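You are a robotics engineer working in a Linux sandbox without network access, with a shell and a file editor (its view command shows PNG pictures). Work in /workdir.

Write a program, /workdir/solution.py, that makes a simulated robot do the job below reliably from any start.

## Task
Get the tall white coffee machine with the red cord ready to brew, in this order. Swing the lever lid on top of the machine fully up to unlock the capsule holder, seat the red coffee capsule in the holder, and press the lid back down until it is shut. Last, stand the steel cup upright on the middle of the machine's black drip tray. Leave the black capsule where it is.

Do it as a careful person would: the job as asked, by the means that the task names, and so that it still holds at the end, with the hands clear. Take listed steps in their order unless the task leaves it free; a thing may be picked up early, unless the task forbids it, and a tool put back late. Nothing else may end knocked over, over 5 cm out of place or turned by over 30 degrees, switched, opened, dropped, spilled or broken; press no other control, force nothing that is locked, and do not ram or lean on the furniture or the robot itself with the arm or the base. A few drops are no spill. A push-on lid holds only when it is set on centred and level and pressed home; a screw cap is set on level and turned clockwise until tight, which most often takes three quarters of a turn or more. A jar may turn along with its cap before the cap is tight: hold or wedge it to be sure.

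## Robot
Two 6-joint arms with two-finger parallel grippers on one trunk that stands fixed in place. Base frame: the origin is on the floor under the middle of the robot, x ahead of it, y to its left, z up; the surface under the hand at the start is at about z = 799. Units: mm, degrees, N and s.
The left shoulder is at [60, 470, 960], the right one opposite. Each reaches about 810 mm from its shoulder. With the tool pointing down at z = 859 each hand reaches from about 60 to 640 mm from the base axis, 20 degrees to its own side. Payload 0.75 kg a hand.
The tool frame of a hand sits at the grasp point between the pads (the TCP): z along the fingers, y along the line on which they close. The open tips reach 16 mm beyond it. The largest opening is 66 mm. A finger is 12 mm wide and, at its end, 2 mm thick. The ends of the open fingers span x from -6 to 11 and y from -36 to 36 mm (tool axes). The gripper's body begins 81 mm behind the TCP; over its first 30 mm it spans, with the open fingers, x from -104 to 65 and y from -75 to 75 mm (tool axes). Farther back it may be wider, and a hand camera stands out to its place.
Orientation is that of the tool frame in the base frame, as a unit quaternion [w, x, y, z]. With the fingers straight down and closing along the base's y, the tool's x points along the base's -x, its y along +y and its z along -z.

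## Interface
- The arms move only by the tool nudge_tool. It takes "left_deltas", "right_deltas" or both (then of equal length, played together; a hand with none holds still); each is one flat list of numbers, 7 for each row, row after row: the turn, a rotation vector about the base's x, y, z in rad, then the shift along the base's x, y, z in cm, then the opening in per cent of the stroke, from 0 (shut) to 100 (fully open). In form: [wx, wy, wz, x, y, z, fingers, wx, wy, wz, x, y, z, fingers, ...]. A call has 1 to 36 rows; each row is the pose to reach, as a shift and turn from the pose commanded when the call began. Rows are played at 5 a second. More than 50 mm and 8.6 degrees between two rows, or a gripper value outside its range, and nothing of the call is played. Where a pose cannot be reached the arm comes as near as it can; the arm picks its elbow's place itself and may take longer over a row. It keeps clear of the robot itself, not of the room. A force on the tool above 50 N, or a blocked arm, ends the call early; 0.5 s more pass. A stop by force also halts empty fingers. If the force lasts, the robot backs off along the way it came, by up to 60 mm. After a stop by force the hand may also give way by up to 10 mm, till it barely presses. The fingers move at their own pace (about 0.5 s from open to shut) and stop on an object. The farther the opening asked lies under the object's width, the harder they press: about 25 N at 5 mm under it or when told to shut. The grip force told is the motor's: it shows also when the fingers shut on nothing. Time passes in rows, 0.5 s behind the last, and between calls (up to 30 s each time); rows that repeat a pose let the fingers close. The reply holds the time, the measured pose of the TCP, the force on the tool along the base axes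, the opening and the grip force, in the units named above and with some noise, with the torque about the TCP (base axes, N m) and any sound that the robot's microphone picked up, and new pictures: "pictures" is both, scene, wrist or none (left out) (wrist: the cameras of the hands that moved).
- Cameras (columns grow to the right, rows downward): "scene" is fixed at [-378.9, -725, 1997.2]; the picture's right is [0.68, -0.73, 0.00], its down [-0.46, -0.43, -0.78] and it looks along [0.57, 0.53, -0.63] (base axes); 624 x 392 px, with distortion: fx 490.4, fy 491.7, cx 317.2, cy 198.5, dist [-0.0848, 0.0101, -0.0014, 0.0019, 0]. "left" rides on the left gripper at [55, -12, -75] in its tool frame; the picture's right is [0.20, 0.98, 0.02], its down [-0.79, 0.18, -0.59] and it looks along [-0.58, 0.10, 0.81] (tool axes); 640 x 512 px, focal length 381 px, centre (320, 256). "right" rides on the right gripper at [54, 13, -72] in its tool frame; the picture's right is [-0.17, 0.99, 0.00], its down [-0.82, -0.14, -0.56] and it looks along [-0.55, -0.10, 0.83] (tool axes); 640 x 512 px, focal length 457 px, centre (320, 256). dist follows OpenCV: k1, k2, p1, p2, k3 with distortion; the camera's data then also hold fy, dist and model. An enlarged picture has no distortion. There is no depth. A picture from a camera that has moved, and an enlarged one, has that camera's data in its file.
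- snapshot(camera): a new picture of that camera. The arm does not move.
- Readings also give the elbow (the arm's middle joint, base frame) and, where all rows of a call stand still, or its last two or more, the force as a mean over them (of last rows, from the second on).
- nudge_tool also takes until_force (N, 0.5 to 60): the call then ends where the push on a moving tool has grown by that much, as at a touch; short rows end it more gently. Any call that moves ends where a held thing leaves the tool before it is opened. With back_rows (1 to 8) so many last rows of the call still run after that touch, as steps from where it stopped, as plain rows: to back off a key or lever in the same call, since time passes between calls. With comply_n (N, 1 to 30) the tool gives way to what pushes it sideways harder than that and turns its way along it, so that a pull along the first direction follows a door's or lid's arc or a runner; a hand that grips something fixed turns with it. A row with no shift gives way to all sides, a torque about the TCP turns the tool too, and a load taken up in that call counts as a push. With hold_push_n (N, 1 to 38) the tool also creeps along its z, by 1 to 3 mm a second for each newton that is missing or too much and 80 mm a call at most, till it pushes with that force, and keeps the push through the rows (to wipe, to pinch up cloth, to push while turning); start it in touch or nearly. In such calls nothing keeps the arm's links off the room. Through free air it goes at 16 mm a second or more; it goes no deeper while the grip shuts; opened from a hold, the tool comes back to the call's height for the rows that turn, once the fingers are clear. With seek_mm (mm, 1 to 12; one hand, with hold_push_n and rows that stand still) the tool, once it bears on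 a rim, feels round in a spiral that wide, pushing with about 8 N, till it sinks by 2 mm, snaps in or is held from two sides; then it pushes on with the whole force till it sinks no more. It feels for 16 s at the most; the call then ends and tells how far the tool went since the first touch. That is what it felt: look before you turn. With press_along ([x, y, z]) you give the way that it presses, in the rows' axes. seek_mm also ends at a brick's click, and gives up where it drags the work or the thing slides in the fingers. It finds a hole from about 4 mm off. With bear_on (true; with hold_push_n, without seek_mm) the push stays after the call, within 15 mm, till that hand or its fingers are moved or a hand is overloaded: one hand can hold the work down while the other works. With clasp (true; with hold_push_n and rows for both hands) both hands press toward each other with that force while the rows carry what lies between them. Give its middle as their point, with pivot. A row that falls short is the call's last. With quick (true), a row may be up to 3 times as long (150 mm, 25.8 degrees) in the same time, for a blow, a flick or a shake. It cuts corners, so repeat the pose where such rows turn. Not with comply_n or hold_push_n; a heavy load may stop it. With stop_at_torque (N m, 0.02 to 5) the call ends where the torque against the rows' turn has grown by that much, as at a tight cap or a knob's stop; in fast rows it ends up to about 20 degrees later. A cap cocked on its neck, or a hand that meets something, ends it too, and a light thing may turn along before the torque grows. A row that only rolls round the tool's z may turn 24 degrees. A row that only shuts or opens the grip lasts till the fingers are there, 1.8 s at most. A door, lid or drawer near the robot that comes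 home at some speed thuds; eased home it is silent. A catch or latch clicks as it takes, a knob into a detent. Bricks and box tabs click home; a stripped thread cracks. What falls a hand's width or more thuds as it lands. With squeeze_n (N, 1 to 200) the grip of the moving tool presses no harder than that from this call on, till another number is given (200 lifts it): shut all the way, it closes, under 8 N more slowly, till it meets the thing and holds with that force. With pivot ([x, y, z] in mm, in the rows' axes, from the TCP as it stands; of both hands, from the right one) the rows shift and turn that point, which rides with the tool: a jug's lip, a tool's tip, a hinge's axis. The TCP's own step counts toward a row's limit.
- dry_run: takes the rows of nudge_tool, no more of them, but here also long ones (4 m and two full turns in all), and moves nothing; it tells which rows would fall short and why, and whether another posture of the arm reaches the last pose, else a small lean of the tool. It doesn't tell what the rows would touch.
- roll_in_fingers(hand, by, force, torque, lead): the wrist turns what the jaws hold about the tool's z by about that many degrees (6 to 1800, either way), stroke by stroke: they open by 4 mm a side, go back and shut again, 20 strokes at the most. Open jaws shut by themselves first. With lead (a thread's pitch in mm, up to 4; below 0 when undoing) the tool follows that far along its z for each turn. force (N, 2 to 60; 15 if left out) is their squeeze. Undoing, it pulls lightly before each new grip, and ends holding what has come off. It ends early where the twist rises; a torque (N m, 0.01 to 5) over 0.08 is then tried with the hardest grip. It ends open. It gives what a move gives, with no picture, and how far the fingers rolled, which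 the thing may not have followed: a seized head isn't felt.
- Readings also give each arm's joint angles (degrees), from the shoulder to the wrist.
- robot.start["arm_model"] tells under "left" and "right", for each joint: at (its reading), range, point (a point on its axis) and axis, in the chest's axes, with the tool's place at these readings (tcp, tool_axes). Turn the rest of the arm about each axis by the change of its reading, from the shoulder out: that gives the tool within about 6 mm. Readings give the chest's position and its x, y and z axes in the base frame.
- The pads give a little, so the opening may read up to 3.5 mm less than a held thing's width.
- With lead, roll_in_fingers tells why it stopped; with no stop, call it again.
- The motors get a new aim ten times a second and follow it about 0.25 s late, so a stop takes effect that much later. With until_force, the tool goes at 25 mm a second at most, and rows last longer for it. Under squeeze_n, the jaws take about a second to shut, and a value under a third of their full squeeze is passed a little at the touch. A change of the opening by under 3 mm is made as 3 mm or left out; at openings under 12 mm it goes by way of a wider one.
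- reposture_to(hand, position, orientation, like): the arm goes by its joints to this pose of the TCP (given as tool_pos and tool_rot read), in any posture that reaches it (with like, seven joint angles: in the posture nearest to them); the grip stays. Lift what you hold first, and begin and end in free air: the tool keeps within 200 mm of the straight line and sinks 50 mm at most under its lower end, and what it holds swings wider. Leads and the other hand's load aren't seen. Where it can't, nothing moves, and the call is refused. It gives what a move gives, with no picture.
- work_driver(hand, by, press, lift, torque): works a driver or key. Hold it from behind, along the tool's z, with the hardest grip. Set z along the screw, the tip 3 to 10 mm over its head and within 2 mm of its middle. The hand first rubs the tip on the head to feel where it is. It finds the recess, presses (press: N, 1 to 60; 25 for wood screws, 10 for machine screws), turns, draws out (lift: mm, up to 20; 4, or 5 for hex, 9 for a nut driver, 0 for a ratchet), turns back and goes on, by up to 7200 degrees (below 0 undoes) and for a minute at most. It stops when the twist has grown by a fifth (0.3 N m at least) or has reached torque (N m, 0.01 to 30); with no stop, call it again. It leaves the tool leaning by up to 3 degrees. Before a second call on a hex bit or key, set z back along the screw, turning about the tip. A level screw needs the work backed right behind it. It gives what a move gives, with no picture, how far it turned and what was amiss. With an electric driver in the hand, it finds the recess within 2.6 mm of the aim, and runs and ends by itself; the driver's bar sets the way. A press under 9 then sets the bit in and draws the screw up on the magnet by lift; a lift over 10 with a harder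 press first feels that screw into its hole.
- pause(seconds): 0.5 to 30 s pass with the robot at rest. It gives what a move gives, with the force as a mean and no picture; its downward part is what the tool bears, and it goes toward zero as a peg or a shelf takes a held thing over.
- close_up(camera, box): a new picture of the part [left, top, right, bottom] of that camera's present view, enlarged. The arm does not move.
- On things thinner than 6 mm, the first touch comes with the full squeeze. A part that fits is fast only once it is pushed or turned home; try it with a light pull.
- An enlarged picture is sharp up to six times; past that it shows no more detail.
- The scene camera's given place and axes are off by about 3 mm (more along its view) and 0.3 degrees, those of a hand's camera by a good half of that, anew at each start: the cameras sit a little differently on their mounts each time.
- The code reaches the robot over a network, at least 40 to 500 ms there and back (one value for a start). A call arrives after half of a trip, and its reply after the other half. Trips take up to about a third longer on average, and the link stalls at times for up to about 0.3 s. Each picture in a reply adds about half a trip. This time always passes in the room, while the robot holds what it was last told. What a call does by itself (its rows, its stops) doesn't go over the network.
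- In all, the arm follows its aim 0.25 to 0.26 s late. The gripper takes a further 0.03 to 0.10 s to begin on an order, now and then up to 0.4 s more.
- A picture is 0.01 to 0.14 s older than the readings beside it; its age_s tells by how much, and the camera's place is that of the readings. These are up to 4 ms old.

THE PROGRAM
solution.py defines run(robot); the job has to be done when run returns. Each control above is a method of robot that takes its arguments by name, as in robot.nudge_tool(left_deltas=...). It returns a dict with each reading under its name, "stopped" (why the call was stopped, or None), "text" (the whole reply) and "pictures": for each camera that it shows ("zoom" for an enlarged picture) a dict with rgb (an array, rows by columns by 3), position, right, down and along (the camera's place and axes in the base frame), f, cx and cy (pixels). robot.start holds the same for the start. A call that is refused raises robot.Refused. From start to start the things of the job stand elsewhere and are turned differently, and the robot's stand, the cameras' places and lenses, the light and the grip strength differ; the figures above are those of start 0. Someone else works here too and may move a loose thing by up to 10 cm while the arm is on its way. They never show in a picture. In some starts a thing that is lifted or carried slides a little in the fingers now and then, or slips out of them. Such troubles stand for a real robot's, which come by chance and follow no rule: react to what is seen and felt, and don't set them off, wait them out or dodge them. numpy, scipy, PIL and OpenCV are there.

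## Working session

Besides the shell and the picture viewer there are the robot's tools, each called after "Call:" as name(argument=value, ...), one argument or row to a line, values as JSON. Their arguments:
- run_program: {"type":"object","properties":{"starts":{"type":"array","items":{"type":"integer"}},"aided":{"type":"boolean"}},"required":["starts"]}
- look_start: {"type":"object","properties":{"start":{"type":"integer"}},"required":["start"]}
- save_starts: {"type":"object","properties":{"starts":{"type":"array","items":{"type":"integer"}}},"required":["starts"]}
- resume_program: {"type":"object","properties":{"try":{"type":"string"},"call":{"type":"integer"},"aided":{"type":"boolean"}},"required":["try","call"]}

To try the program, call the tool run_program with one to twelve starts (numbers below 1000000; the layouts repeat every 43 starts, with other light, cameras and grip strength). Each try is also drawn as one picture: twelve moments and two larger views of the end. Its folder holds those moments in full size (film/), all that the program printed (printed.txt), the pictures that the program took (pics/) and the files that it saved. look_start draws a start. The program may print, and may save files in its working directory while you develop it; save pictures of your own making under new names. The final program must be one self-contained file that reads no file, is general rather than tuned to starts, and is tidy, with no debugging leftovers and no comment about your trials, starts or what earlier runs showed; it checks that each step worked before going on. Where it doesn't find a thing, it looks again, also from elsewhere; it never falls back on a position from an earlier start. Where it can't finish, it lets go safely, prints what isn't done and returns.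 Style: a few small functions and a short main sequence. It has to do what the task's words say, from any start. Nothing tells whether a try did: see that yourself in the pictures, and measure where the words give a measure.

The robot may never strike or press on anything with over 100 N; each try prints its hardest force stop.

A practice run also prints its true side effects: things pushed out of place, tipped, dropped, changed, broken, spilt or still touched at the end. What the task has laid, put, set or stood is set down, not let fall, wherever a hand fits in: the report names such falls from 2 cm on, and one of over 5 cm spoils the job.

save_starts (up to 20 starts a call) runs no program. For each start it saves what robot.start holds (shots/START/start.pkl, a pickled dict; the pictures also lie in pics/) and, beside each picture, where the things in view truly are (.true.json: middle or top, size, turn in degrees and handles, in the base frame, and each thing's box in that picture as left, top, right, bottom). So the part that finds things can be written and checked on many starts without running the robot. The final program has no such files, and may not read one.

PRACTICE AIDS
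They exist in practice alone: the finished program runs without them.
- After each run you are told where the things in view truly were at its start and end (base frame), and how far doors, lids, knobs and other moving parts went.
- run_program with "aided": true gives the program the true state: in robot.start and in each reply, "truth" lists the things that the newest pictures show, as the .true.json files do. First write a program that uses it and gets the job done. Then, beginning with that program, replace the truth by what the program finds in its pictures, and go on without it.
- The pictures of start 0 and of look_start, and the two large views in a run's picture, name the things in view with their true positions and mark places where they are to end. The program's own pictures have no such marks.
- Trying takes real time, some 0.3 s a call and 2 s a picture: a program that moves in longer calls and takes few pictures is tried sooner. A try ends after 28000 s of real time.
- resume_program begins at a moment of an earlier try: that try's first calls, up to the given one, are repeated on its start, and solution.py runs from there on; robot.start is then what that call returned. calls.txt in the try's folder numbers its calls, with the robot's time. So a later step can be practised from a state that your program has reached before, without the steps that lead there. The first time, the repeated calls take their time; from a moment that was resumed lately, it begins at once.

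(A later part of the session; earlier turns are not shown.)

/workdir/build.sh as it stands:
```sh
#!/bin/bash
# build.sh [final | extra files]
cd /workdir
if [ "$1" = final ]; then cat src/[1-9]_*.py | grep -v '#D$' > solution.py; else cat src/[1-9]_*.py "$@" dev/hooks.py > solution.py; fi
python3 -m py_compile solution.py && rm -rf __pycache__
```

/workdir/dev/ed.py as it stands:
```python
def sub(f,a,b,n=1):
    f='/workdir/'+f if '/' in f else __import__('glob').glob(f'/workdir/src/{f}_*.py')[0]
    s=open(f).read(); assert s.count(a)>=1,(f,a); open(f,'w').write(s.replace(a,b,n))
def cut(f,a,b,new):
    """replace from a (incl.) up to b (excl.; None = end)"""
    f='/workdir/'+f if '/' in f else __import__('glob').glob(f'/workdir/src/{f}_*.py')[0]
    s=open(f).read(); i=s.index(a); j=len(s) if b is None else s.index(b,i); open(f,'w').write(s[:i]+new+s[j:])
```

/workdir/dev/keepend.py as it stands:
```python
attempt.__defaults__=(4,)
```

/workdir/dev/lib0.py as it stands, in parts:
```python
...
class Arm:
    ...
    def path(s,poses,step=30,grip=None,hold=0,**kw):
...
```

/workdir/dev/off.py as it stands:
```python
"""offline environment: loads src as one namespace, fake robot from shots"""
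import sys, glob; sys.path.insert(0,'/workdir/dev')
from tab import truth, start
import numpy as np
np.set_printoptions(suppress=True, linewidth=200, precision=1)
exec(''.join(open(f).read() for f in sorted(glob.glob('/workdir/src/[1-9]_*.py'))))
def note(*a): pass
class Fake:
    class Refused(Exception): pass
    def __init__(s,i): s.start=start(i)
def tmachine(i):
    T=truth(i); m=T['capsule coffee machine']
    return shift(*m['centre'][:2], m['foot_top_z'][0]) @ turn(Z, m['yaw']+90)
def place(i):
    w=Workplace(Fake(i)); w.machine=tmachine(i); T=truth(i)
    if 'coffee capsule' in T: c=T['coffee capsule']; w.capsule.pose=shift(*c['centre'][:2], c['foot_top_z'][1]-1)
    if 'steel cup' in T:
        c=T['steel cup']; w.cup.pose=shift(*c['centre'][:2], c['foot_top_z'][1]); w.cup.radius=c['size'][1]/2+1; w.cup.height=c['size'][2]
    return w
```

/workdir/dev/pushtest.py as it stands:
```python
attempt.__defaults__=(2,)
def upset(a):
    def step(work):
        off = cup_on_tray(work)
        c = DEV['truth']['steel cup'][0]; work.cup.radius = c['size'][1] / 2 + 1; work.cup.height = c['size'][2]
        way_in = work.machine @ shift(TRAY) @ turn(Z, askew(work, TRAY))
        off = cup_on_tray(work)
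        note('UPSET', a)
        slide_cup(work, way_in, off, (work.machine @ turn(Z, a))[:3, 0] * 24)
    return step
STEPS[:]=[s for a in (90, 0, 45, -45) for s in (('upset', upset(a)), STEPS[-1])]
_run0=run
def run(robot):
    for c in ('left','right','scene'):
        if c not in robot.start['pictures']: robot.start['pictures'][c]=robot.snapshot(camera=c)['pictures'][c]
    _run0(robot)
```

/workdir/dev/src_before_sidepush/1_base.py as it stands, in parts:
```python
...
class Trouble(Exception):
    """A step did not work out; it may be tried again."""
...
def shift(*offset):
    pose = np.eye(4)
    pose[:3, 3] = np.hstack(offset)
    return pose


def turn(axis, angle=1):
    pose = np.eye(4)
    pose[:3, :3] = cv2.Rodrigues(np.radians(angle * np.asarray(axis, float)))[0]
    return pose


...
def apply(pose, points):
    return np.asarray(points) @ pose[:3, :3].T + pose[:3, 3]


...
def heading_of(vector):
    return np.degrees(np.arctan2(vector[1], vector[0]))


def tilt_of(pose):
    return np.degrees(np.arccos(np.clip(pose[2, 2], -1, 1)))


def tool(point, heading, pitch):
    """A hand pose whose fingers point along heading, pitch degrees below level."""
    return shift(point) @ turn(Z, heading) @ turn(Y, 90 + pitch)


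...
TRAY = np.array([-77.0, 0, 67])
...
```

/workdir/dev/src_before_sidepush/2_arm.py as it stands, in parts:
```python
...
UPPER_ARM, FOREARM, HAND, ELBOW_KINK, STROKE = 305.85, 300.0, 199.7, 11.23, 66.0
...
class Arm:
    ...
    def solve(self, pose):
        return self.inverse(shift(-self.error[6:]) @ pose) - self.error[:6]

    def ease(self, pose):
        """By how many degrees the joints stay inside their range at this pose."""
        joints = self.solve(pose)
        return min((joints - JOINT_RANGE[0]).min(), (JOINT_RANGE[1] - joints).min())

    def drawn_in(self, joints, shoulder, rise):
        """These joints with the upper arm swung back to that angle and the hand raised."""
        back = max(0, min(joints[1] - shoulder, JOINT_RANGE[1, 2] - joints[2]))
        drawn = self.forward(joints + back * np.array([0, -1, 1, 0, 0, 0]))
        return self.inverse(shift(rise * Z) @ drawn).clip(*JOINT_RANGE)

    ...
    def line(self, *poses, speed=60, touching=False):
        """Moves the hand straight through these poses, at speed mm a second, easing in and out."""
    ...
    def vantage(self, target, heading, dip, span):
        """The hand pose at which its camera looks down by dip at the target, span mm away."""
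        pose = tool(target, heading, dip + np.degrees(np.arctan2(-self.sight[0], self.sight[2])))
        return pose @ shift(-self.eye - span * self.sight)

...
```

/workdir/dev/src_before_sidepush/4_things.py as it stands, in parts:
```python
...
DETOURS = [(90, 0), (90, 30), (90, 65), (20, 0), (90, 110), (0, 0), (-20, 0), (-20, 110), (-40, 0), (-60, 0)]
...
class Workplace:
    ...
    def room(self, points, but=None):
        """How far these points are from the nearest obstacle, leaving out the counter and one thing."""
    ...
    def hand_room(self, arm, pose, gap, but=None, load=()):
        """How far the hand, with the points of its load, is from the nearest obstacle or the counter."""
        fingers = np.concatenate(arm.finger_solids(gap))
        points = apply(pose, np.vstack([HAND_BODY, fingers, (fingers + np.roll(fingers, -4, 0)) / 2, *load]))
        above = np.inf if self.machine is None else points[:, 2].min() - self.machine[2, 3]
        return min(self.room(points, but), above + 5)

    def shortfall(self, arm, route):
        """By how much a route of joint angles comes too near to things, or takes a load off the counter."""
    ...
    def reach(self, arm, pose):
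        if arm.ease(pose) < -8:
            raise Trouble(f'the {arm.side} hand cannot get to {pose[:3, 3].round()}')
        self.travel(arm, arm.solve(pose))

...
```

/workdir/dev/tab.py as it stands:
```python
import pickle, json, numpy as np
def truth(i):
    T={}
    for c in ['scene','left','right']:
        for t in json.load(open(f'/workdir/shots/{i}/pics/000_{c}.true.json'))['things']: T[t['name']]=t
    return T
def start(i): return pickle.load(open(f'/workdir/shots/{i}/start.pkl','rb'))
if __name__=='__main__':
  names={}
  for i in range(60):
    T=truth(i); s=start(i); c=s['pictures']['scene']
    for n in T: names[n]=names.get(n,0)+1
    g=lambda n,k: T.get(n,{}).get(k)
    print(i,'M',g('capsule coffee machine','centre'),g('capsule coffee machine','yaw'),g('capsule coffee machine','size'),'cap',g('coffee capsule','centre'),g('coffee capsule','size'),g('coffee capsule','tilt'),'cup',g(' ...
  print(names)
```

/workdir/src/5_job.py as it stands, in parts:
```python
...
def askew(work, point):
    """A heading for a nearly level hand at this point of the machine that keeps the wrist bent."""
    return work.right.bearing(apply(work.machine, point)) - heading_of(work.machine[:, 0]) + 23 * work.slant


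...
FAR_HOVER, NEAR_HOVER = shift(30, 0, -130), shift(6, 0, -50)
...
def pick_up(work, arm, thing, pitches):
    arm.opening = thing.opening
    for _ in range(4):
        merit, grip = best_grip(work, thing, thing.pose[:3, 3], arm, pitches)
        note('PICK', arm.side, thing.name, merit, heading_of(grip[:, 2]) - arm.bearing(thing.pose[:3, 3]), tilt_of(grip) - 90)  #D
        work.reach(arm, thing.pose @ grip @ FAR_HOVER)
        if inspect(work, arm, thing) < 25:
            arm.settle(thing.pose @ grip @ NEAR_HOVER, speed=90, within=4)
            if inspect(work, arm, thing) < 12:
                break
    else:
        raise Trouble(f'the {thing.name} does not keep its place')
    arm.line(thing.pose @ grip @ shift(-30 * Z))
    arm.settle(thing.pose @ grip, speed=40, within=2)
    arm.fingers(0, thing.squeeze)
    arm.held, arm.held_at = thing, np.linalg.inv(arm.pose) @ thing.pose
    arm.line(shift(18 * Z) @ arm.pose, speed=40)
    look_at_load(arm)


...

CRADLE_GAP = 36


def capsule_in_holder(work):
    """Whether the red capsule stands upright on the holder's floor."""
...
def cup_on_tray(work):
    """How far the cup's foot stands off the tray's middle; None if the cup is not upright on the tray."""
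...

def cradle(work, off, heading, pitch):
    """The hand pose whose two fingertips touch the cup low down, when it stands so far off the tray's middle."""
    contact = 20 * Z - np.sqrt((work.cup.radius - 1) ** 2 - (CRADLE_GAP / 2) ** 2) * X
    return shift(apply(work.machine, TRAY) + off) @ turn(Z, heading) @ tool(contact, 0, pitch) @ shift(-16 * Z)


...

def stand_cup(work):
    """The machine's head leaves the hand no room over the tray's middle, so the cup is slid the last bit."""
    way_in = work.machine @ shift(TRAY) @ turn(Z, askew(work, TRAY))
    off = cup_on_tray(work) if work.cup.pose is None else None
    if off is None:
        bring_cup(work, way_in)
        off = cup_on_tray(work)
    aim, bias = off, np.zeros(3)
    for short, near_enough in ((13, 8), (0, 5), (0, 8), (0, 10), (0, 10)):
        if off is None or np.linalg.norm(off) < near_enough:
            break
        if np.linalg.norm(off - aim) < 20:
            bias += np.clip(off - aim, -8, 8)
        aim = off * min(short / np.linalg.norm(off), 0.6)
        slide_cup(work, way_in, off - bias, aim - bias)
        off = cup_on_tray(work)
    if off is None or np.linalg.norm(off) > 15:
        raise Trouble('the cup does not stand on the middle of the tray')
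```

```bash
cd /workdir && cat > /tmp/e4.py <<'EOF'
import sys; sys.path.insert(0,'/workdir/dev')
from ed import *
cut('5','def cradle(','def stand_cup(','''def push_plan(work, start, end, heading, pitch):
    """The opening and the hand's poses to push the cup, low down, from one offset on the tray towards another.

    Ahead of the hand both fingertips cradle it; to a side one of them sweeps it along.
    """
    radius, aside = work.cup.radius - 1, np.clip(heading_of(apply(turn(Z, -heading), end - start)), -60, 60)
    opening, contact = 36, np.array([-np.sqrt(radius ** 2 - 18 ** 2), 0, 20])
    if abs(aside) > 40:
        opening, contact = STROKE, apply(turn(Z, aside), (-radius, 0, 20)) + np.copysign(STROKE / 2, aside) * Y
    touch = shift(apply(work.machine, TRAY) + start) @ turn(Z, heading) @ tool(contact, 0, pitch) @ shift(-16 * Z)
    way = turn(Z, heading + aside)[:3, 0]
    return opening, [shift(step * way) @ touch for step in (-9, 0, max((end - start) @ way, 0))]


def slide_cup(work, way_in, start, end):
    """Pushes the cup along the tray, from as nearly behind it as the machine leaves the hand room."""
    arm, options = work.right, []
    for pitch, veer in product((30, 20), range(-120, 121, 15)):
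        heading, back = heading_of(way_in[:, 0]) + veer, shift(-(55 + abs(veer)) * Z)
        opening, poses = push_plan(work, start, end, heading, pitch)
        poses = [poses[0] @ back, *poses, poses[-1] @ back]
        margin = min(min(arm.ease(pose) + 2, work.hand_room(arm, pose, opening) - 6, 0) for pose in poses)
        aside = abs(heading_of(apply(turn(Z, -heading), end - start)))
        options.append((20 * margin - max(aside, 35) - abs(veer) / 30 + pitch / 10, opening, poses))
    _, arm.opening, (clear, near, first, last, away) = max(options, key=lambda option: option[0])
    note('SLIDE', heading_of(first[:, 2]) - heading_of(work.machine[:, 0]), tilt_of(first) - 90, arm.opening, start, end)  #D
    work.reach(arm, clear)
    arm.line(near)
    arm.line(first, last, speed=20)
    arm.line(away)


''')
sub('5','''
CRADLE_GAP = 36

''','')
EOF
python3 /tmp/e4.py; cat > dev/t30.py <<'EOF'
from off import *
for i in [0,1,3,5,10,13,14,18,21,25,35,42]:
    w=place(i); w.cup.pose=None; w.capsule.pose=None; a_=w.right
    way_in = w.machine @ shift(TRAY) @ turn(Z, askew(w, TRAY))
    s=f'{i} in{askew(w,TRAY):.0f}:'
    home=a_.solve(w.machine@a_.vantage((-95,0,165),0,36,250))
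    for a in (180,135,90,45,0,-45,-90,-135):
        off=(w.machine@turn(Z,a))[:3,0]*20
        P=[]; a_.joints=home
        w.reach=lambda arm,p:P.append(p); a_.line=lambda *p,**k:P.extend(p)
        slide_cup(w,way_in,off,0*off)
        res=off+(P[3]-P[2])[:3,3]
        J=a_.solve(P[0]); sf=99
        for o,b in sorted(product(range(10),repeat=2),key=sum):
            sf=min(sf,w.shortfall(a_,[home,*[a_.drawn_in(e,*DETOURS[k]) for e,k in((home,o),(J,b)) if k],J]))
            if sf<=0: break
        s+=' | %.0f/%d/%d r%.0f s%.0f >%.0f'%(heading_of(P[2][:,2])-heading_of(w.machine[:,0]),round(tilt_of(P[2])-90),a_.opening,min(w.hand_room(w.right,p,a_.opening) for p in P),sf,np.linalg.norm(res))
    print(s)
EOF
cd dev && time python3 t30.py; cat ../runs/02[5-9]_*/log.txt ../runs/03[2-4]_*/log.txt | grep PICK | awk '{print $6}' | sort -n | head -12 | tr '\n' ' '
```

```text
0 in4: | 4/30/36 r13 s-1 >0 | -11/30/36 r13 s-3 >0 | -41/30/66 r13 s-1 >0 | -41/20/66 r12 s-1 >11 | 79/20/66 r10 s-1 >13 | 94/30/66 r7 s-3 >0 | 64/30/36 r13 s-12 >0 | 49/30/36 r13 s-4 >0
1 in-13: | -13/30/36 r13 s-1 >0 | -13/30/36 r13 s-3 >0 | -58/30/36 r12 s-10 >0 | -73/20/66 r12 s-1 >1 | 77/20/66 r10 s-9 >14 | 92/20/66 r12 s-10 >0 | 62/30/36 r11 s-8 >0 | 32/30/36 r13 s-1 >0
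3 in-16: | -16/30/36 r13 s-1 >0 | -16/30/36 r13 s-1 >0 | -61/30/36 r13 s-1 >0 | -61/20/66 r12 s-2 >5 | 74/20/66 r11 s-2 >14 | 74/20/66 r12 s-2 >0 | 59/30/36 r13 s-2 >0 | 29/30/36 r13 s-2 >0
5 in-13: | -13/30/36 r13 s-4 >0 | -13/30/36 r13 s-2 >0 | -58/30/36 r13 s-9 >0 | -58/20/66 r12 s-10 >6 | 77/20/66 r11 s-6 >14 | 77/20/66 r12 s-6 >0 | 62/30/36 r13 s-5 >0 | 32/30/36 r13 s-0 >0
10 in9: | 9/30/36 r13 s-3 >0 | -36/30/36 r13 s-2 >0 | -66/30/36 r11 s-2 >0 | -96/20/36 r12 s-1 >0 | -81/20/66 r9 s-1 >13 | 69/20/66 r12 s-3 >2 | 69/30/36 r11 s-1 >0 | 24/30/36 r13 s-3 >0
13 in4: | 4/30/36 r13 s-1 >0 | -41/30/36 r13 s-1 >0 | -56/30/36 r13 s-1 >0 | -101/20/36 r12 s-2 >0 | -71/20/66 r9 s-2 >15 | 64/20/66 r12 s-1 >4 | 64/30/36 r11 s-2 >0 | 19/30/36 r13 s-1 >0
14 in-14: | -14/30/36 r13 s-1 >0 | -14/30/36 r13 s-4 >0 | -59/30/36 r10 s-9 >0 | -74/20/66 r12 s-8 >0 | 76/20/66 r9 s-8 >14 | 76/20/66 r12 s-8 >0 | 61/30/36 r10 s-7 >0 | 31/30/36 r13 s-0 >0
18 in-8: | -8/30/36 r13 s-2 >0 | -23/30/36 r13 s-2 >0 | -53/30/36 r11 s-2 >0 | -53/20/66 r12 s-2 >7 | 82/20/66 r9 s-1 >12 | 82/20/66 r12 s-1 >0 | 67/30/36 r9 s-1 >0 | 37/30/36 r13 s-1 >0
21 in16: | 16/30/36 r13 s-3 >0 | -29/30/36 r13 s-6 >0 | -59/30/36 r13 s-12 >0 | -89/20/66 r12 s-13 >0 | 76/20/66 r11 s7 >14 | 76/20/66 r12 s-1 >0 | 61/30/36 r13 s-12 >0 | 16/30/36 r13 s-3 >0
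25 in4: | 4/30/36 r13 s-0 >0 | -41/30/36 r13 s-2 >0 | -56/30/36 r13 s-7 >0 | -101/30/36 r7 s-8 >0 | -71/20/66 r11 s-8 >15 | 64/20/66 r12 s-8 >4 | 64/30/36 r13 s-2 >0 | 19/30/36 r13 s-1 >0
35 in-2: | -2/30/36 r13 s-0 >0 | -17/30/36 r13 s-0 >0 | -62/30/36 r13 s-1 >0 | -62/20/66 r12 s-2 >4 | 73/20/66 r10 s-2 >15 | 103/20/36 r12 s-0 >0 | 58/30/36 r13 s-2 >0 | 43/30/36 r13 s-2 >0
42 in14: | 14/30/36 r13 s-0 >0 | -31/30/36 r13 s-1 >0 | -61/30/36 r12 s-2 >0 | -91/20/66 r12 s-2 >0 | -76/20/66 r10 s-2 >14 | 74/20/66 r12 s-2 >0 | 59/30/36 r12 s-2 >0 | 14/30/36 r13 s-1 >0
-13.3 7.2 8.8 9.2 9.5 9.5 9.6 10.0 10.3 10.3 10.4 10.4 
real	0m44.352s
user	0m43.345s
sys	0m0.182s
```

```bash
cd /workdir && cat > /tmp/e5.py <<'EOF'
import sys; sys.path.insert(0,'/workdir/dev')
from ed import *
sub('5','''        work.reach(arm, thing.pose @ grip @ FAR_HOVER)
''','''        if merit < -10:
            raise Trouble(f'no hand can get at the {thing.name}')
        work.reach(arm, thing.pose @ grip @ FAR_HOVER)
''')
sub('dev/pushtest.py',"        off = cup_on_tray(work)\n","        work.cup.pose = None; off = cup_on_tray(work)\n")
sub('dev/pushtest.py',"(90, 0, 45, -45)","(0, 45, -45, 90)")
EOF
python3 /tmp/e5.py; ./build.sh dev/pushtest.py
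```

```text
(no output)
```

Call:
resume_program(
  try="034_start357",
  call=135,
  aided=true,
)

```text
start 357: the program ran to its end; ended at 637 s after 154 calls; force stops 0; side effects: none; picture: runs/039_start357/film.png
truly, at the start (base frame, mm): capsule lid middle [391.0, -838.0, 1143.0], turned to -0.0 degrees (shut 0.0, open 100.0); coffee capsule middle [549.0, -332.0, 813.0], turned 52.0 degrees; capsule holder top [386.0, -836.0, 1104.0], turned -120.0 degrees; steel cup middle [750.0, -279.0, 839.0], turned -139.0 degrees; coffee machine drip tray top [363.0, -823.0, 866.0], turned -120.0 degrees; long coffee key middle [319.0, -818.0, 1042.0], slid to -0.0 (shut 0.0, open 2.0); espresso key middle [337.0, -787.0, 1042.0], slid to -0.0 (shut 0.0, open 2.0); capsule coffee machine middle [430.0, -862.0, 961.0], turned -120.0 degrees
truly, at the end (base frame, mm): capsule lid middle [390.0, -839.0, 1143.0], turned to -0.0 degrees (shut 0.0, open 100.0); steel cup middle [367.0, -825.0, 906.0], turned -178.0 degrees; coffee machine drip tray top [363.0, -824.0, 866.0], turned -120.0 degrees
truly, parts that move: capsule lid turns from 0 (shut) to 100 (open) degrees: -0 at the start, -0 to -0 on the way, -0 at the end; long coffee key slides from 0 (shut) to 2 (open) mm: -0 at the start, -0 to -0 on the way, -0 at the end; espresso key slides from 0 (shut) to 2 (open) mm: -0 at the start, -0 to -0 on the way, -0 at the end
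The machine is ready to brew.
```

Call:
resume_program(
  try="034_start358",
  call=177,
  aided=true,
)

```text
start 358: the program ran to its end; ended at 707 s after 174 calls; force stops 0; side effects: none; picture: runs/040_start358/film.png
truly, at the start (base frame, mm): capsule lid middle [564.0, -292.0, 1147.0], turned to -0.0 degrees (shut 0.0, open 100.0); coffee capsule middle [322.0, 160.0, 816.0], turned 130.0 degrees; capsule holder top [559.0, -293.0, 1107.0], turned -79.0 degrees; steel cup middle [291.0, 420.0, 845.0], turned 150.0 degrees; coffee machine drip tray top [533.0, -298.0, 869.0], turned -79.0 degrees; humidifier tank middle [625.0, 550.0, 957.0], turned -87.0 degrees; humidifier mist dial middle [544.0, 491.0, 844.0], turned to 0.0 degrees (shut 0.0, open 120.0); capsule coffee machine middle [608.0, -284.0, 965.0], turned -79.0 degrees; television power key middle [648.0, -679.0, 1067.0], slid to -0.0 (shut 0.0, open 2.0); humidifier middle [626.0, 520.0, 927.0], turned -87.0 degrees
truly, at the end (base frame, mm): capsule lid middle [564.0, -291.0, 1147.0], turned to -0.0 degrees (shut 0.0, open 100.0); capsule holder top [559.0, -293.0, 1107.0], turned -79.0 degrees; steel cup middle [536.0, -296.0, 912.0], turned -148.0 degrees; coffee machine drip tray top [533.0, -298.0, 869.0], turned -79.0 degrees; long spoon middle [242.0, 791.0, 805.0], turned -177.0 degrees; humidifier mist dial middle [544.0, 491.0, 844.0], turned to 0.0 degrees (shut 0.0, open 120.0); toaster browning dial middle [369.0, 797.0, 840.0], turned to 100.0 degrees (shut 0.0, open 250.0); humidifier tank middle [625.0, 550.0, 957.0], turned -87.0 degrees
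truly, parts that move: capsule lid turns from 0 (shut) to 100 (open) degrees: -0 at the start, -0 to -0 on the way, -0 at the end; humidifier mist dial turns from 0 (shut) to 120 (open) degrees: 0 at the start, 0 to 0 on the way, 0 at the end; television power key slides from 0 (shut) to 2 (open) mm: -0 at the start, -0 to -0 on the way, -0 at the end; long coffee key slides from 0 (shut) to 2 (open) mm: -0 at the start, -0 to -0 on the way, -0 at the end; espresso key slides from 0 (shut) to 2 (open) mm: -0 at the start, -0 to -0 on the way, -0 at the end; toaster browning dial turns from 0 (shut) to 250 (open) degrees: 100 at the start, 100 to 100 on the way, 100 at the end
The machine is ready to brew.
```

```bash
cd /workdir && for s in 357 358; do ./lg $s UPSET -m | grep -e UPSET -e 'cup on' -e SLIDE -e TROUBLE -e PICK -e CRASH -e 'travel.* [0-9.]*$' | sed -E 's/^[0-9]+ //; s/cup on tray (\[[^]]*\]).*/\1/; s/(SLIDE [^[]*).*/\1/; s/UPSET/\nUPSET/' | tr '\n' ' ' | sed 's/UPSET/\nUPSET/g'; done
```

```text
 
UPSET 0 SLIDE 3.1 20.0 36  [25 -3.3 78.5] SLIDE 63.1 20.0 66.0   travel right [(0, 8)] 6.1  travel right [(6, 0)] 5.8 [22.3 -1.1 78.9] SLIDE -86.9 20.0 66.0  [6.9 -14.6 79 ] SLIDE 63.1 20.0 66.0  [-2.4 4.9 80.3] DONE stand the cup on the tray [-2.3 4.9 80.2] [-1.9 4.8 79.9]  
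UPSET 45 SLIDE 3.1 30.0 36  [16.2 14.5 79.6] SLIDE -101.9 30.0 36  [14 11.5 78.8] SLIDE -101.9 20.0 36  [1.9 -0.2 79.1] DONE stand the cup on the tray [1.9 -0.2 79 ] [1.9 -0.2 79 ]  
UPSET -45 SLIDE -56.9 20.0 36  [16.7 -13 78.7] SLIDE 63.1 20.0 66.0  [15.4 -11.3 78.8] SLIDE 63.1 20.0 66.0  [4.2 3 79.8] DONE stand the cup on the tray [3.7 3 80.2] [3.6 3 80.3]  
UPSET 90 SLIDE 63.1 20.0 36  [4.7 19.4 79.8] SLIDE -71.9 30.0 36  [5 15.1 79.8] SLIDE -71.9 30.0 36  [5.6 -0.2 79 ] DONE stand the cup on the tray  
UPSET 0 SLIDE -14.4 20.0 36  [21.2 5.3 86.2] SLIDE -74.4 20.0 66.0  [19.2 2.7 86.2] SLIDE -74.4 20.0 66.0  [12.1 -6.5 86.7] SLIDE 90.6 20.0 66.0  [-9.6 13.4 87.6] SLIDE -29.4 30.0 36  [-2.8 7.8 87.2] DONE stand the cup on the tray [-2.7 7.8 87.1] [-2.7 7.7 87.1]  
UPSET 45 SLIDE 30.6 20.0 36  [12.6 18.4 86.6] SLIDE -74.4 30.0 66.0  [10.5 14.7 86.8] SLIDE -74.4 20.0 66.0  [2.7 0 87.5] DONE stand the cup on the tray [3 -0 87.3] [3.1 -0.1 87.2]  
UPSET -45 SLIDE -29.4 20.0 36  [12.6 -8.3 86.9] SLIDE 75.6 20.0 66.0  [7.2 -3.6 86.9] SLIDE 90.6 20.0 66.0  [-0.2 0.8 87.5] DONE stand the cup on the tray [-0.3 0.8 87.6] [-0.6 0.9 87.8]  
UPSET 90 SLIDE 60.6 20.0 36  [5.8 23.2 88.5] SLIDE -74.4 30.0 36  [6.4 18.4 87.1] SLIDE -74.4 20.0 36  [2.1 0.6 86.5] DONE stand the cup on the tray 
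```

```bash
cd /workdir && ./build.sh dev/keepend.py
```

```text
(no output)
```

Call:
run_program(
  starts=[363,368,369,370,371,372,373,374,375,376,377,378],
)

```text
start 363: the program ran to its end; ended at 319 s after 191 calls; force stops 0; side effects: none; picture: runs/041_start363/film.png
truly, at the start (base frame, mm): capsule lid middle [533.0, -330.0, 1153.0], turned to -0.0 degrees (shut 0.0, open 100.0); coffee capsule middle [397.0, 221.0, 822.0], turned 136.0 degrees; steel cup middle [322.0, 264.0, 851.0], turned 110.0 degrees; coffee machine drip tray top [502.0, -333.0, 876.0], turned -85.0 degrees; long coffee key middle [463.0, -355.0, 1052.0], slid to -0.0 (shut 0.0, open 2.0); capsule coffee machine middle [579.0, -326.0, 971.0], turned -85.0 degrees; humidifier mist dial middle [589.0, 451.0, 851.0], turned to 0.0 degrees (shut 0.0, open 120.0); humidifier tank middle [675.0, 502.0, 964.0], turned -93.0 degrees; long spoon middle [318.0, 779.0, 811.0], turned 177.0 degrees
truly, at the end (base frame, mm): capsule lid middle [533.0, -330.0, 1153.0], turned to -0.0 degrees (shut 0.0, open 100.0); coffee capsule middle [533.0, -329.0, 1127.0], turned 70.0 degrees; steel cup middle [497.0, -332.0, 918.0], turned 80.0 degrees; coffee machine drip tray top [502.0, -333.0, 876.0], turned -84.0 degrees; long coffee key middle [463.0, -355.0, 1052.0], slid to -0.0 (shut 0.0, open 2.0); espresso key middle [460.0, -319.0, 1052.0], slid to -0.0 (shut 0.0, open 2.0); long spoon middle [318.0, 779.0, 811.0], turned 177.0 degrees; capsule coffee machine middle [578.0, -326.0, 971.0], turned -84.0 degrees; humidifier mist dial middle [589.0, 451.0, 851.0], turned to 0.0 degrees (shut 0.0, open 120.0)
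truly, parts that move: capsule lid turns from 0 (shut) to 100 (open) degrees: -0 at the start, -0 to 98.9 on the way, -0 at the end; long coffee key slides from 0 (shut) to 2 (open) mm: -0 at the start, -0 to -0 on the way, -0 at the end; humidifier mist dial turns from 0 (shut) to 120 (open) degrees: 0 at the start, 0 to 0 on the way, 0 at the end; toaster browning dial turns from 0 (shut) to 250 (open) degrees: 100 at the start, 100 to 100 on the way, 100 at the end; espresso key slides from 0 (shut) to 2 (open) mm: -0 at the start, -0 to -0 on the way, -0 at the end; long counter near door turns from 0 (shut) to 100 (open) degrees: 0 at the start, 0 to 0 on the way, 0 at the end; long counter far door turns from 0 (shut) to 100 (open) degrees: 0 at the start, 0 to 0 on the way, 0 at the end
The machine is ready to brew.

start 368: the program ran to its end; ended at 334 s after 189 calls; force stops 0; side effects: none; picture: runs/041_start368/film.png
truly, at the start (base frame, mm): capsule lid middle [578.0, -254.0, 1143.0], turned to -0.0 degrees (shut 0.0, open 100.0); coffee capsule middle [363.0, 259.0, 813.0], turned -149.0 degrees; steel cup middle [325.0, 481.0, 840.0], turned 143.0 degrees; coffee machine drip tray top [547.0, -260.0, 866.0], turned -79.0 degrees; humidifier mist dial middle [555.0, 528.0, 841.0], turned to 0.0 degrees (shut 0.0, open 120.0); humidifier tank middle [636.0, 588.0, 954.0], turned -87.0 degrees; capsule coffee machine middle [622.0, -246.0, 961.0], turned -79.0 degrees
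truly, at the end (base frame, mm): capsule lid middle [578.0, -253.0, 1143.0], turned to -0.0 degrees (shut 0.0, open 100.0); coffee capsule middle [577.0, -256.0, 1118.0], turned 176.0 degrees; steel cup middle [546.0, -255.0, 907.0], turned 105.0 degrees; long spoon middle [253.0, 828.0, 801.0], turned -177.0 degrees; humidifier mist dial middle [555.0, 528.0, 841.0], turned to 0.0 degrees (shut 0.0, open 120.0)
truly, parts that move: capsule lid turns from 0 (shut) to 100 (open) degrees: -0 at the start, -0 to 100 on the way, -0 at the end; humidifier mist dial turns from 0 (shut) to 120 (open) degrees: 0 at the start, 0 to 0 on the way, 0 at the end; espresso key slides from 0 (shut) to 2 (open) mm: -0 at the start, -0 to -0 on the way, -0 at the end; long coffee key slides from 0 (shut) to 2 (open) mm: -0 at the start, -0 to -0 on the way, -0 at the end
The machine is ready to brew.

start 369: the program ran to its end; ended at 285 s after 132 calls; force stops 0; side effects: none; picture: runs/041_start369/film.png
truly, at the start (base frame, mm): capsule lid middle [405.0, -846.0, 1134.0], turned to -0.0 degrees (shut 0.0, open 100.0); coffee capsule middle [557.0, -394.0, 804.0], turned -174.0 degrees; capsule holder top [401.0, -844.0, 1095.0], turned -120.0 degrees; steel cup middle [628.0, -170.0, 831.0], turned 161.0 degrees; coffee machine drip tray top [377.0, -831.0, 857.0], turned -120.0 degrees; long coffee key middle [333.0, -826.0, 1033.0], slid to -0.0 (shut 0.0, open 2.0); espresso key middle [351.0, -795.0, 1033.0], slid to -0.0 (shut 0.0, open 2.0); capsule coffee machine middle [444.0, -869.0, 953.0], turned -120.0 degrees
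truly, at the end (base frame, mm): capsule lid middle [406.0, -845.0, 1134.0], turned to -0.0 degrees (shut 0.0, open 100.0); coffee capsule middle [404.0, -844.0, 1109.0], turned 117.0 degrees; steel cup middle [380.0, -829.0, 898.0], turned 71.0 degrees; coffee machine drip tray top [378.0, -829.0, 857.0], turned -120.0 degrees
truly, parts that move: capsule lid turns from 0 (shut) to 100 (open) degrees: -0 at the start, -0 to 100 on the way, -0 at the end; long coffee key slides from 0 (shut) to 2 (open) mm: -0 at the start, -0 to -0 on the way, -0 at the end; espresso key slides from 0 (shut) to 2 (open) mm: -0 at the start, -0 to -0 on the way, -0 at the end; humidifier mist dial turns from 0 (shut) to 120 (open) degrees: 0 at the start, 0 to 0 on the way, 0 at the end; long counter near door turns from 0 (shut) to 100 (open) degrees: 0 at the start, 0 to 0 on the way, 0 at the end; long counter far door turns from 0 (shut) to 100 (open) degrees: 0 at the start, 0 to 0 on the way, 0 at the end; toaster browning dial turns from 0 (shut) to 250 (open) degrees: 100 at the start, 100 to 100 on the way, 100 at the end
The machine is ready to brew.

start 370: the program ran to its end; ended at 323 s after 194 calls; force stops 0; side effects: none; picture: runs/041_start370/film.png
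truly, at the start (base frame, mm): capsule lid middle [585.0, -287.0, 1146.0], turned to -0.0 degrees (shut 0.0, open 100.0); coffee capsule middle [324.0, 237.0, 816.0], turned -62.0 degrees; capsule holder top [581.0, -288.0, 1107.0], turned -77.0 degrees; steel cup middle [284.0, 389.0, 845.0], turned 112.0 degrees; coffee machine drip tray top [554.0, -294.0, 869.0], turned -77.0 degrees; humidifier tank middle [613.0, 557.0, 957.0], turned -85.0 degrees; humidifier mist dial middle [534.0, 494.0, 844.0], turned to 0.0 degrees (shut 0.0, open 120.0); capsule coffee machine middle [629.0, -277.0, 965.0], turned -77.0 degrees; humidifier middle [615.0, 527.0, 927.0], turned -85.0 degrees; long spoon middle [221.0, 783.0, 805.0], turned -175.0 degrees
truly, at the end (base frame, mm): capsule lid middle [585.0, -287.0, 1146.0], turned to -0.0 degrees (shut 0.0, open 100.0); capsule holder top [581.0, -288.0, 1107.0], turned -77.0 degrees; steel cup middle [553.0, -293.0, 912.0], turned 82.0 degrees; coffee machine drip tray top [554.0, -294.0, 869.0], turned -77.0 degrees; humidifier mist dial middle [534.0, 494.0, 844.0], turned to 0.0 degrees (shut 0.0, open 120.0); humidifier tank middle [613.0, 557.0, 957.0], turned -85.0 degrees
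truly, parts that move: capsule lid turns from 0 (shut) to 100 (open) degrees: -0 at the start, -0 to 100 on the way, -0 at the end; humidifier mist dial turns from 0 (shut) to 120 (open) degrees: 0 at the start, 0 to 0 on the way, 0 at the end; toaster browning dial turns from 0 (shut) to 250 (open) degrees: 100 at the start, 100 to 100 on the way, 100 at the end; espresso key slides from 0 (shut) to 2 (open) mm: -0 at the start, -0 to -0 on the way, -0 at the end; long coffee key slides from 0 (shut) to 2 (open) mm: -0 at the start, -0 to -0 on the way, -0 at the end; long counter near door turns from 0 (shut) to 100 (open) degrees: 0 at the start, 0 to 0 on the way, 0 at the end
Trying to stand the cup on the tray: the steel cup does not stand where it was expected
The machine is ready to brew.

start 371: the program ran to its end; ended at 308 s after 166 calls; force stops 0; side effects: none; picture: runs/041_start371/film.png
truly, at the start (base frame, mm): capsule lid middle [568.0, -253.0, 1148.0], turned to -0.0 degrees (shut 0.0, open 100.0); coffee capsule middle [374.0, 189.0, 817.0], turned 75.0 degrees; steel cup middle [389.0, 427.0, 841.0], turned -169.0 degrees; coffee machine drip tray top [537.0, -260.0, 871.0], turned -79.0 degrees; humidifier mist dial middle [548.0, 529.0, 846.0], turned to 0.0 degrees (shut 0.0, open 120.0); television power key middle [653.0, -641.0, 1069.0], slid to -0.0 (shut 0.0, open 2.0); humidifier tank middle [629.0, 588.0, 959.0], turned -87.0 degrees; capsule coffee machine middle [613.0, -245.0, 966.0], turned -79.0 degrees
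truly, at the end (base frame, mm): capsule lid middle [568.0, -253.0, 1148.0], turned to -0.0 degrees (shut 0.0, open 100.0); coffee capsule middle [566.0, -250.0, 1122.0], turned 17.0 degrees; steel cup middle [535.0, -258.0, 908.0], turned 164.0 degrees; coffee machine drip tray top [537.0, -260.0, 871.0], turned -79.0 degrees; humidifier mist dial middle [548.0, 529.0, 846.0], turned to 0.0 degrees (shut 0.0, open 120.0)
truly, parts that move: capsule lid turns from 0 (shut) to 100 (open) degrees: -0 at the start, -0 to 100 on the way, -0 at the end; humidifier mist dial turns from 0 (shut) to 120 (open) degrees: 0 at the start, 0 to 0 on the way, 0 at the end; television power key slides from 0 (shut) to 2 (open) mm: -0 at the start, -0 to -0 on the way, -0 at the end; toaster browning dial turns from 0 (shut) to 250 (open) degrees: 100 at the start, 100 to 100 on the way, 100 at the end; long coffee key slides from 0 (shut) to 2 (open) mm: -0 at the start, -0 to -0 on the way, -0 at the end; espresso key slides from 0 (shut) to 2 (open) mm: -0 at the start, -0 to -0 on the way, -0 at the end; long counter near door turns from 0 (shut) to 100 (open) degrees: 0 at the start, 0 to 0 on the way, 0 at the end; long counter far door turns from 0 (shut) to 100 (open) degrees: 0 at the start, 0 to 0 on the way, 0 at the end
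The machine is ready to brew.

start 372: the program ran to its end; ended at 306 s after 180 calls; force stops 0; side effects: none; picture: runs/041_start372/film.png
truly, at the start (base frame, mm): capsule lid middle [554.0, -235.0, 1150.0], turned to -0.0 degrees (shut 0.0, open 100.0); coffee capsule middle [407.0, 275.0, 820.0], turned 42.0 degrees; steel cup middle [504.0, 420.0, 849.0], turned -149.0 degrees; coffee machine drip tray top [523.0, -240.0, 873.0], turned -82.0 degrees; long coffee key middle [485.0, -264.0, 1049.0], slid to -0.0 (shut 0.0, open 2.0); espresso key middle [480.0, -228.0, 1049.0], slid to -0.0 (shut 0.0, open 2.0); humidifier mist dial middle [567.0, 547.0, 848.0], turned to 0.0 degrees (shut 0.0, open 120.0); humidifier tank middle [651.0, 603.0, 961.0], turned -90.0 degrees; capsule coffee machine middle [599.0, -229.0, 968.0], turned -82.0 degrees
truly, at the end (base frame, mm): capsule lid middle [554.0, -234.0, 1150.0], turned to -0.0 degrees (shut 0.0, open 100.0); coffee capsule middle [552.0, -236.0, 1125.0], turned -17.0 degrees; steel cup middle [522.0, -239.0, 916.0], turned -172.0 degrees; long coffee key middle [485.0, -263.0, 1049.0], slid to -0.0 (shut 0.0, open 2.0); espresso key middle [480.0, -228.0, 1049.0], slid to -0.0 (shut 0.0, open 2.0); humidifier mist dial middle [567.0, 547.0, 848.0], turned to 0.0 degrees (shut 0.0, open 120.0)
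truly, parts that move: capsule lid turns from 0 (shut) to 100 (open) degrees: -0 at the start, -0 to 100 on the way, -0 at the end; long coffee key slides from 0 (shut) to 2 (open) mm: -0 at the start, -0 to -0 on the way, -0 at the end; espresso key slides from 0 (shut) to 2 (open) mm: -0 at the start, -0 to -0 on the way, -0 at the end; humidifier mist dial turns from 0 (shut) to 120 (open) degrees: 0 at the start, 0 to 0 on the way, 0 at the end; long counter near door turns from 0 (shut) to 100 (open) degrees: 0 at the start, 0 to 0 on the way, 0 at the end; long counter far door turns from 0 (shut) to 100 (open) degrees: 0 at the start, 0 to 0 on the way, 0 at the end; toaster lever slides from 0 (shut) to 76 (open) mm: -0 at the start, -0 to -0 on the way, -0 at the end
The machine is ready to brew.

start 373: the program ran to its end; ended at 327 s after 182 calls; force stops 0; side effects: none; picture: runs/041_start373/film.png
truly, at the start (base frame, mm): capsule lid middle [610.0, -377.0, 1153.0], turned to -0.0 degrees (shut 0.0, open 100.0); coffee capsule middle [443.0, 254.0, 822.0], turned 157.0 degrees; steel cup middle [502.0, 355.0, 846.0], turned 42.0 degrees; coffee machine drip tray top [578.0, -379.0, 876.0], turned -87.0 degrees; long coffee key middle [539.0, -399.0, 1052.0], slid to -0.0 (shut 0.0, open 2.0); espresso key middle [537.0, -363.0, 1052.0], slid to -0.0 (shut 0.0, open 2.0); capsule coffee machine middle [655.0, -375.0, 971.0], turned -87.0 degrees; long spoon middle [443.0, 741.0, 811.0], turned 175.0 degrees
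truly, at the end (base frame, mm): capsule lid middle [610.0, -377.0, 1153.0], turned to -0.0 degrees (shut 0.0, open 100.0); steel cup middle [577.0, -378.0, 913.0], turned 0.0 degrees; coffee machine drip tray top [578.0, -379.0, 876.0], turned -87.0 degrees; long coffee key middle [539.0, -399.0, 1052.0], slid to -0.0 (shut 0.0, open 2.0); espresso key middle [537.0, -363.0, 1052.0], slid to -0.0 (shut 0.0, open 2.0); long spoon middle [443.0, 741.0, 811.0], turned 175.0 degrees
truly, parts that move: capsule lid turns from 0 (shut) to 100 (open) degrees: -0 at the start, -0 to 100 on the way, -0 at the end; long coffee key slides from 0 (shut) to 2 (open) mm: -0 at the start, -0 to -0 on the way, -0 at the end; espresso key slides from 0 (shut) to 2 (open) mm: -0 at the start, -0 to -0 on the way, -0 at the end; humidifier mist dial turns from 0 (shut) to 120 (open) degrees: 0 at the start, 0 to 0 on the way, 0 at the end; long counter near door turns from 0 (shut) to 100 (open) degrees: 0 at the start, 0 to 0 on the way, 0 at the end; long counter far door turns from 0 (shut) to 100 (open) degrees: 0 at the start, 0 to 0 on the way, 0 at the end; toaster lever slides from 0 (shut) to 76 (open) mm: -0 at the start, -0 to -0 on the way, -0 at the end
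The machine is ready to brew.

start 374: the program ran to its end; ended at 314 s after 181 calls; force stops 0; side effects: none; picture: runs/041_start374/film.png
truly, at the start (base frame, mm): capsule lid middle [606.0, -314.0, 1139.0], turned to -0.0 degrees (shut 0.0, open 100.0); coffee capsule middle [390.0, 201.0, 809.0], turned 130.0 degrees; steel cup middle [406.0, 397.0, 836.0], turned 81.0 degrees; coffee machine drip tray top [575.0, -318.0, 862.0], turned -83.0 degrees; long coffee key middle [537.0, -341.0, 1038.0], slid to -0.0 (shut 0.0, open 2.0); espresso key middle [533.0, -305.0, 1038.0], slid to -0.0 (shut 0.0, open 2.0); capsule coffee machine middle [651.0, -309.0, 958.0], turned -83.0 degrees; television power key middle [663.0, -707.0, 1060.0], slid to -0.0 (shut 0.0, open 2.0)
truly, at the end (base frame, mm): capsule lid middle [606.0, -314.0, 1139.0], turned to -0.0 degrees (shut 0.0, open 100.0); steel cup middle [576.0, -315.0, 903.0], turned -66.0 degrees; coffee machine drip tray top [575.0, -318.0, 862.0], turned -83.0 degrees; long coffee key middle [537.0, -341.0, 1038.0], slid to -0.0 (shut 0.0, open 2.0); long spoon middle [362.0, 789.0, 798.0], turned 179.0 degrees; espresso key middle [533.0, -305.0, 1038.0], slid to -0.0 (shut 0.0, open 2.0)
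truly, parts that move: capsule lid turns from 0 (shut) to 100 (open) degrees: -0 at the start, -0 to 100 on the way, -0 at the end; long coffee key slides from 0 (shut) to 2 (open) mm: -0 at the start, -0 to -0 on the way, -0 at the end; espresso key slides from 0 (shut) to 2 (open) mm: -0 at the start, -0 to -0 on the way, -0 at the end; television power key slides from 0 (shut) to 2 (open) mm: -0 at the start, -0 to -0 on the way, -0 at the end; humidifier mist dial turns from 0 (shut) to 120 (open) degrees: 0 at the start, 0 to 0 on the way, 0 at the end; long counter near door turns from 0 (shut) to 100 (open) degrees: 0 at the start, 0 to 0 on the way, 0 at the end; long counter far door turns from 0 (shut) to 100 (open) degrees: 0 at the start, 0 to 0 on the way, 0 at the end; toaster browning dial turns from 0 (shut) to 250 (open) degrees: 100 at the start, 100 to 100 on the way, 100 at the end
The machine is ready to brew.

start 375: the program ran to its end; ended at 266 s after 149 calls; force stops 0; side effects: none; picture: runs/041_start375/film.png
truly, at the start (base frame, mm): capsule lid middle [398.0, -825.0, 1151.0], turned to -0.0 degrees (shut 0.0, open 100.0); coffee capsule middle [583.0, -386.0, 820.0], turned -47.0 degrees; steel cup middle [730.0, -280.0, 844.0], turned -46.0 degrees; coffee machine drip tray top [372.0, -807.0, 874.0], turned -125.0 degrees; long coffee key middle [329.0, -799.0, 1050.0], slid to -0.0 (shut 0.0, open 2.0); espresso key middle [349.0, -770.0, 1050.0], slid to -0.0 (shut 0.0, open 2.0); capsule coffee machine middle [435.0, -851.0, 969.0], turned -125.0 degrees
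truly, at the end (base frame, mm): capsule lid middle [398.0, -825.0, 1151.0], turned to -0.0 degrees (shut 0.0, open 100.0); steel cup middle [371.0, -806.0, 911.0], turned -118.0 degrees; coffee machine drip tray top [372.0, -808.0, 874.0], turned -124.0 degrees; capsule coffee machine middle [435.0, -852.0, 969.0], turned -124.0 degrees
truly, parts that move: capsule lid turns from 0 (shut) to 100 (open) degrees: -0 at the start, -0 to 100 on the way, -0 at the end; long coffee key slides from 0 (shut) to 2 (open) mm: -0 at the start, -0 to -0 on the way, -0 at the end; espresso key slides from 0 (shut) to 2 (open) mm: -0 at the start, -0 to -0 on the way, -0 at the end; humidifier mist dial turns from 0 (shut) to 120 (open) degrees: 0 at the start, 0 to 0 on the way, 0 at the end; long counter near door turns from 0 (shut) to 100 (open) degrees: 0 at the start, 0 to 0 on the way, 0 at the end; long counter far door turns from 0 (shut) to 100 (open) degrees: 0 at the start, 0 to 0 on the way, 0 at the end
Trying to stand the cup on the tray: the steel cup does not stand where it was expected
The machine is ready to brew.

start 376: the program ran to its end; ended at 330 s after 185 calls; force stops 0; side effects: none; picture: runs/041_start376/film.png
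truly, at the start (base frame, mm): capsule lid middle [542.0, -260.0, 1152.0], turned to -0.0 degrees (shut 0.0, open 100.0); coffee capsule middle [368.0, 296.0, 822.0], turned 110.0 degrees; steel cup middle [516.0, 340.0, 851.0], turned -64.0 degrees; coffee machine drip tray top [510.0, -263.0, 875.0], turned -85.0 degrees; television power key middle [588.0, -653.0, 1073.0], slid to -0.0 (shut 0.0, open 2.0); capsule coffee machine middle [587.0, -256.0, 970.0], turned -85.0 degrees; humidifier mist dial middle [598.0, 521.0, 850.0], turned to 0.0 degrees (shut 0.0, open 120.0); humidifier tank middle [684.0, 572.0, 963.0], turned -93.0 degrees
truly, at the end (base frame, mm): capsule lid middle [542.0, -259.0, 1152.0], turned to -0.0 degrees (shut 0.0, open 100.0); coffee capsule middle [542.0, -259.0, 1127.0], turned 48.0 degrees; steel cup middle [508.0, -260.0, 918.0], turned -94.0 degrees; humidifier mist dial middle [598.0, 521.0, 850.0], turned to 0.0 degrees (shut 0.0, open 120.0); capsule coffee machine middle [587.0, -255.0, 970.0], turned -85.0 degrees
truly, parts that move: capsule lid turns from 0 (shut) to 100 (open) degrees: -0 at the start, -0 to 100 on the way, -0 at the end; television power key slides from 0 (shut) to 2 (open) mm: -0 at the start, -0 to -0 on the way, -0 at the end; humidifier mist dial turns from 0 (shut) to 120 (open) degrees: 0 at the start, 0 to 0 on the way, 0 at the end; espresso key slides from 0 (shut) to 2 (open) mm: -0 at the start, -0 to -0 on the way, -0 at the end; long coffee key slides from 0 (shut) to 2 (open) mm: -0 at the start, -0 to -0 on the way, -0 at the end; long counter near door turns from 0 (shut) to 100 (open) degrees: 0 at the start, 0 to 0 on the way, 0 at the end
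The machine is ready to brew.

start 377: the program ran to its end; ended at 339 s after 183 calls; force stops 0; side effects: none; picture: runs/041_start377/film.png
truly, at the start (base frame, mm): capsule lid middle [559.0, -222.0, 1139.0], turned to -0.0 degrees (shut 0.0, open 100.0); coffee capsule middle [357.0, 288.0, 808.0], turned 81.0 degrees; steel cup middle [547.0, 337.0, 837.0], turned 27.0 degrees; coffee machine drip tray top [528.0, -226.0, 861.0], turned -84.0 degrees; long coffee key middle [489.0, -248.0, 1037.0], slid to -0.0 (shut 0.0, open 2.0); capsule coffee machine middle [604.0, -218.0, 957.0], turned -84.0 degrees
truly, at the end (base frame, mm): capsule lid middle [559.0, -223.0, 1139.0], turned to -0.0 degrees (shut 0.0, open 100.0); steel cup middle [530.0, -220.0, 904.0], turned 5.0 degrees; coffee machine drip tray top [528.0, -227.0, 861.0], turned -84.0 degrees; long spoon middle [334.0, 885.0, 797.0], turned 178.0 degrees
truly, parts that move: capsule lid turns from 0 (shut) to 100 (open) degrees: -0 at the start, -0 to 100 on the way, -0 at the end; long coffee key slides from 0 (shut) to 2 (open) mm: -0 at the start, -0 to -0 on the way, -0 at the end; espresso key slides from 0 (shut) to 2 (open) mm: -0 at the start, -0 to -0 on the way, -0 at the end; humidifier mist dial turns from 0 (shut) to 120 (open) degrees: 0 at the start, 0 to 0 on the way, 0 at the end
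The machine is ready to brew.

start 378: the program ran to its end; ended at 390 s after 181 calls; force stops 0; side effects: none; picture: runs/041_start378/film.png
truly, at the start (base frame, mm): capsule lid middle [565.0, -267.0, 1145.0], turned to -0.0 degrees (shut 0.0, open 100.0); coffee capsule middle [408.0, 293.0, 815.0], turned -83.0 degrees; steel cup middle [390.0, 392.0, 839.0], turned -113.0 degrees; coffee machine drip tray top [535.0, -274.0, 868.0], turned -79.0 degrees; long coffee key middle [498.0, -299.0, 1044.0], slid to -0.0 (shut 0.0, open 2.0); espresso key middle [491.0, -264.0, 1044.0], slid to -0.0 (shut 0.0, open 2.0); humidifier mist dial middle [547.0, 515.0, 843.0], turned to 0.0 degrees (shut 0.0, open 120.0); humidifier tank middle [628.0, 574.0, 956.0], turned -87.0 degrees; television power key middle [650.0, -655.0, 1066.0], slid to -0.0 (shut 0.0, open 2.0); capsule coffee machine middle [610.0, -259.0, 963.0], turned -79.0 degrees
truly, at the end (base frame, mm): capsule lid middle [565.0, -267.0, 1145.0], turned to -0.0 degrees (shut 0.0, open 100.0); coffee capsule middle [563.0, -269.0, 1120.0], turned -146.0 degrees; steel cup middle [537.0, -270.0, 906.0], turned -145.0 degrees; coffee machine drip tray top [534.0, -273.0, 868.0], turned -79.0 degrees; long coffee key middle [498.0, -298.0, 1044.0], slid to -0.0 (shut 0.0, open 2.0); long spoon middle [246.0, 816.0, 803.0], turned -177.0 degrees; espresso key middle [491.0, -263.0, 1044.0], slid to -0.0 (shut 0.0, open 2.0); humidifier mist dial middle [547.0, 515.0, 843.0], turned to 0.0 degrees (shut 0.0, open 120.0)
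truly, parts that move: capsule lid turns from 0 (shut) to 100 (open) degrees: -0 at the start, -0 to 100 on the way, -0 at the end; long coffee key slides from 0 (shut) to 2 (open) mm: -0 at the start, -0 to -0 on the way, -0 at the end; espresso key slides from 0 (shut) to 2 (open) mm: -0 at the start, -0 to -0 on the way, -0 at the end; humidifier mist dial turns from 0 (shut) to 120 (open) degrees: 0 at the start, 0 to 0 on the way, 0 at the end; television power key slides from 0 (shut) to 2 (open) mm: -0 at the start, -0 to -0 on the way, -0 at the end; toaster browning dial turns from 0 (shut) to 250 (open) degrees: 100 at the start, 100 to 100 on the way, 100 at the end; long counter near door turns from 0 (shut) to 100 (open) degrees: 0 at the start, 0 to 0 on the way, 0 at the end; long counter far door turns from 0 (shut) to 100 (open) degrees: 0 at the start, 0 to 0 on the way, 0 at the end
The machine is ready to brew.
```

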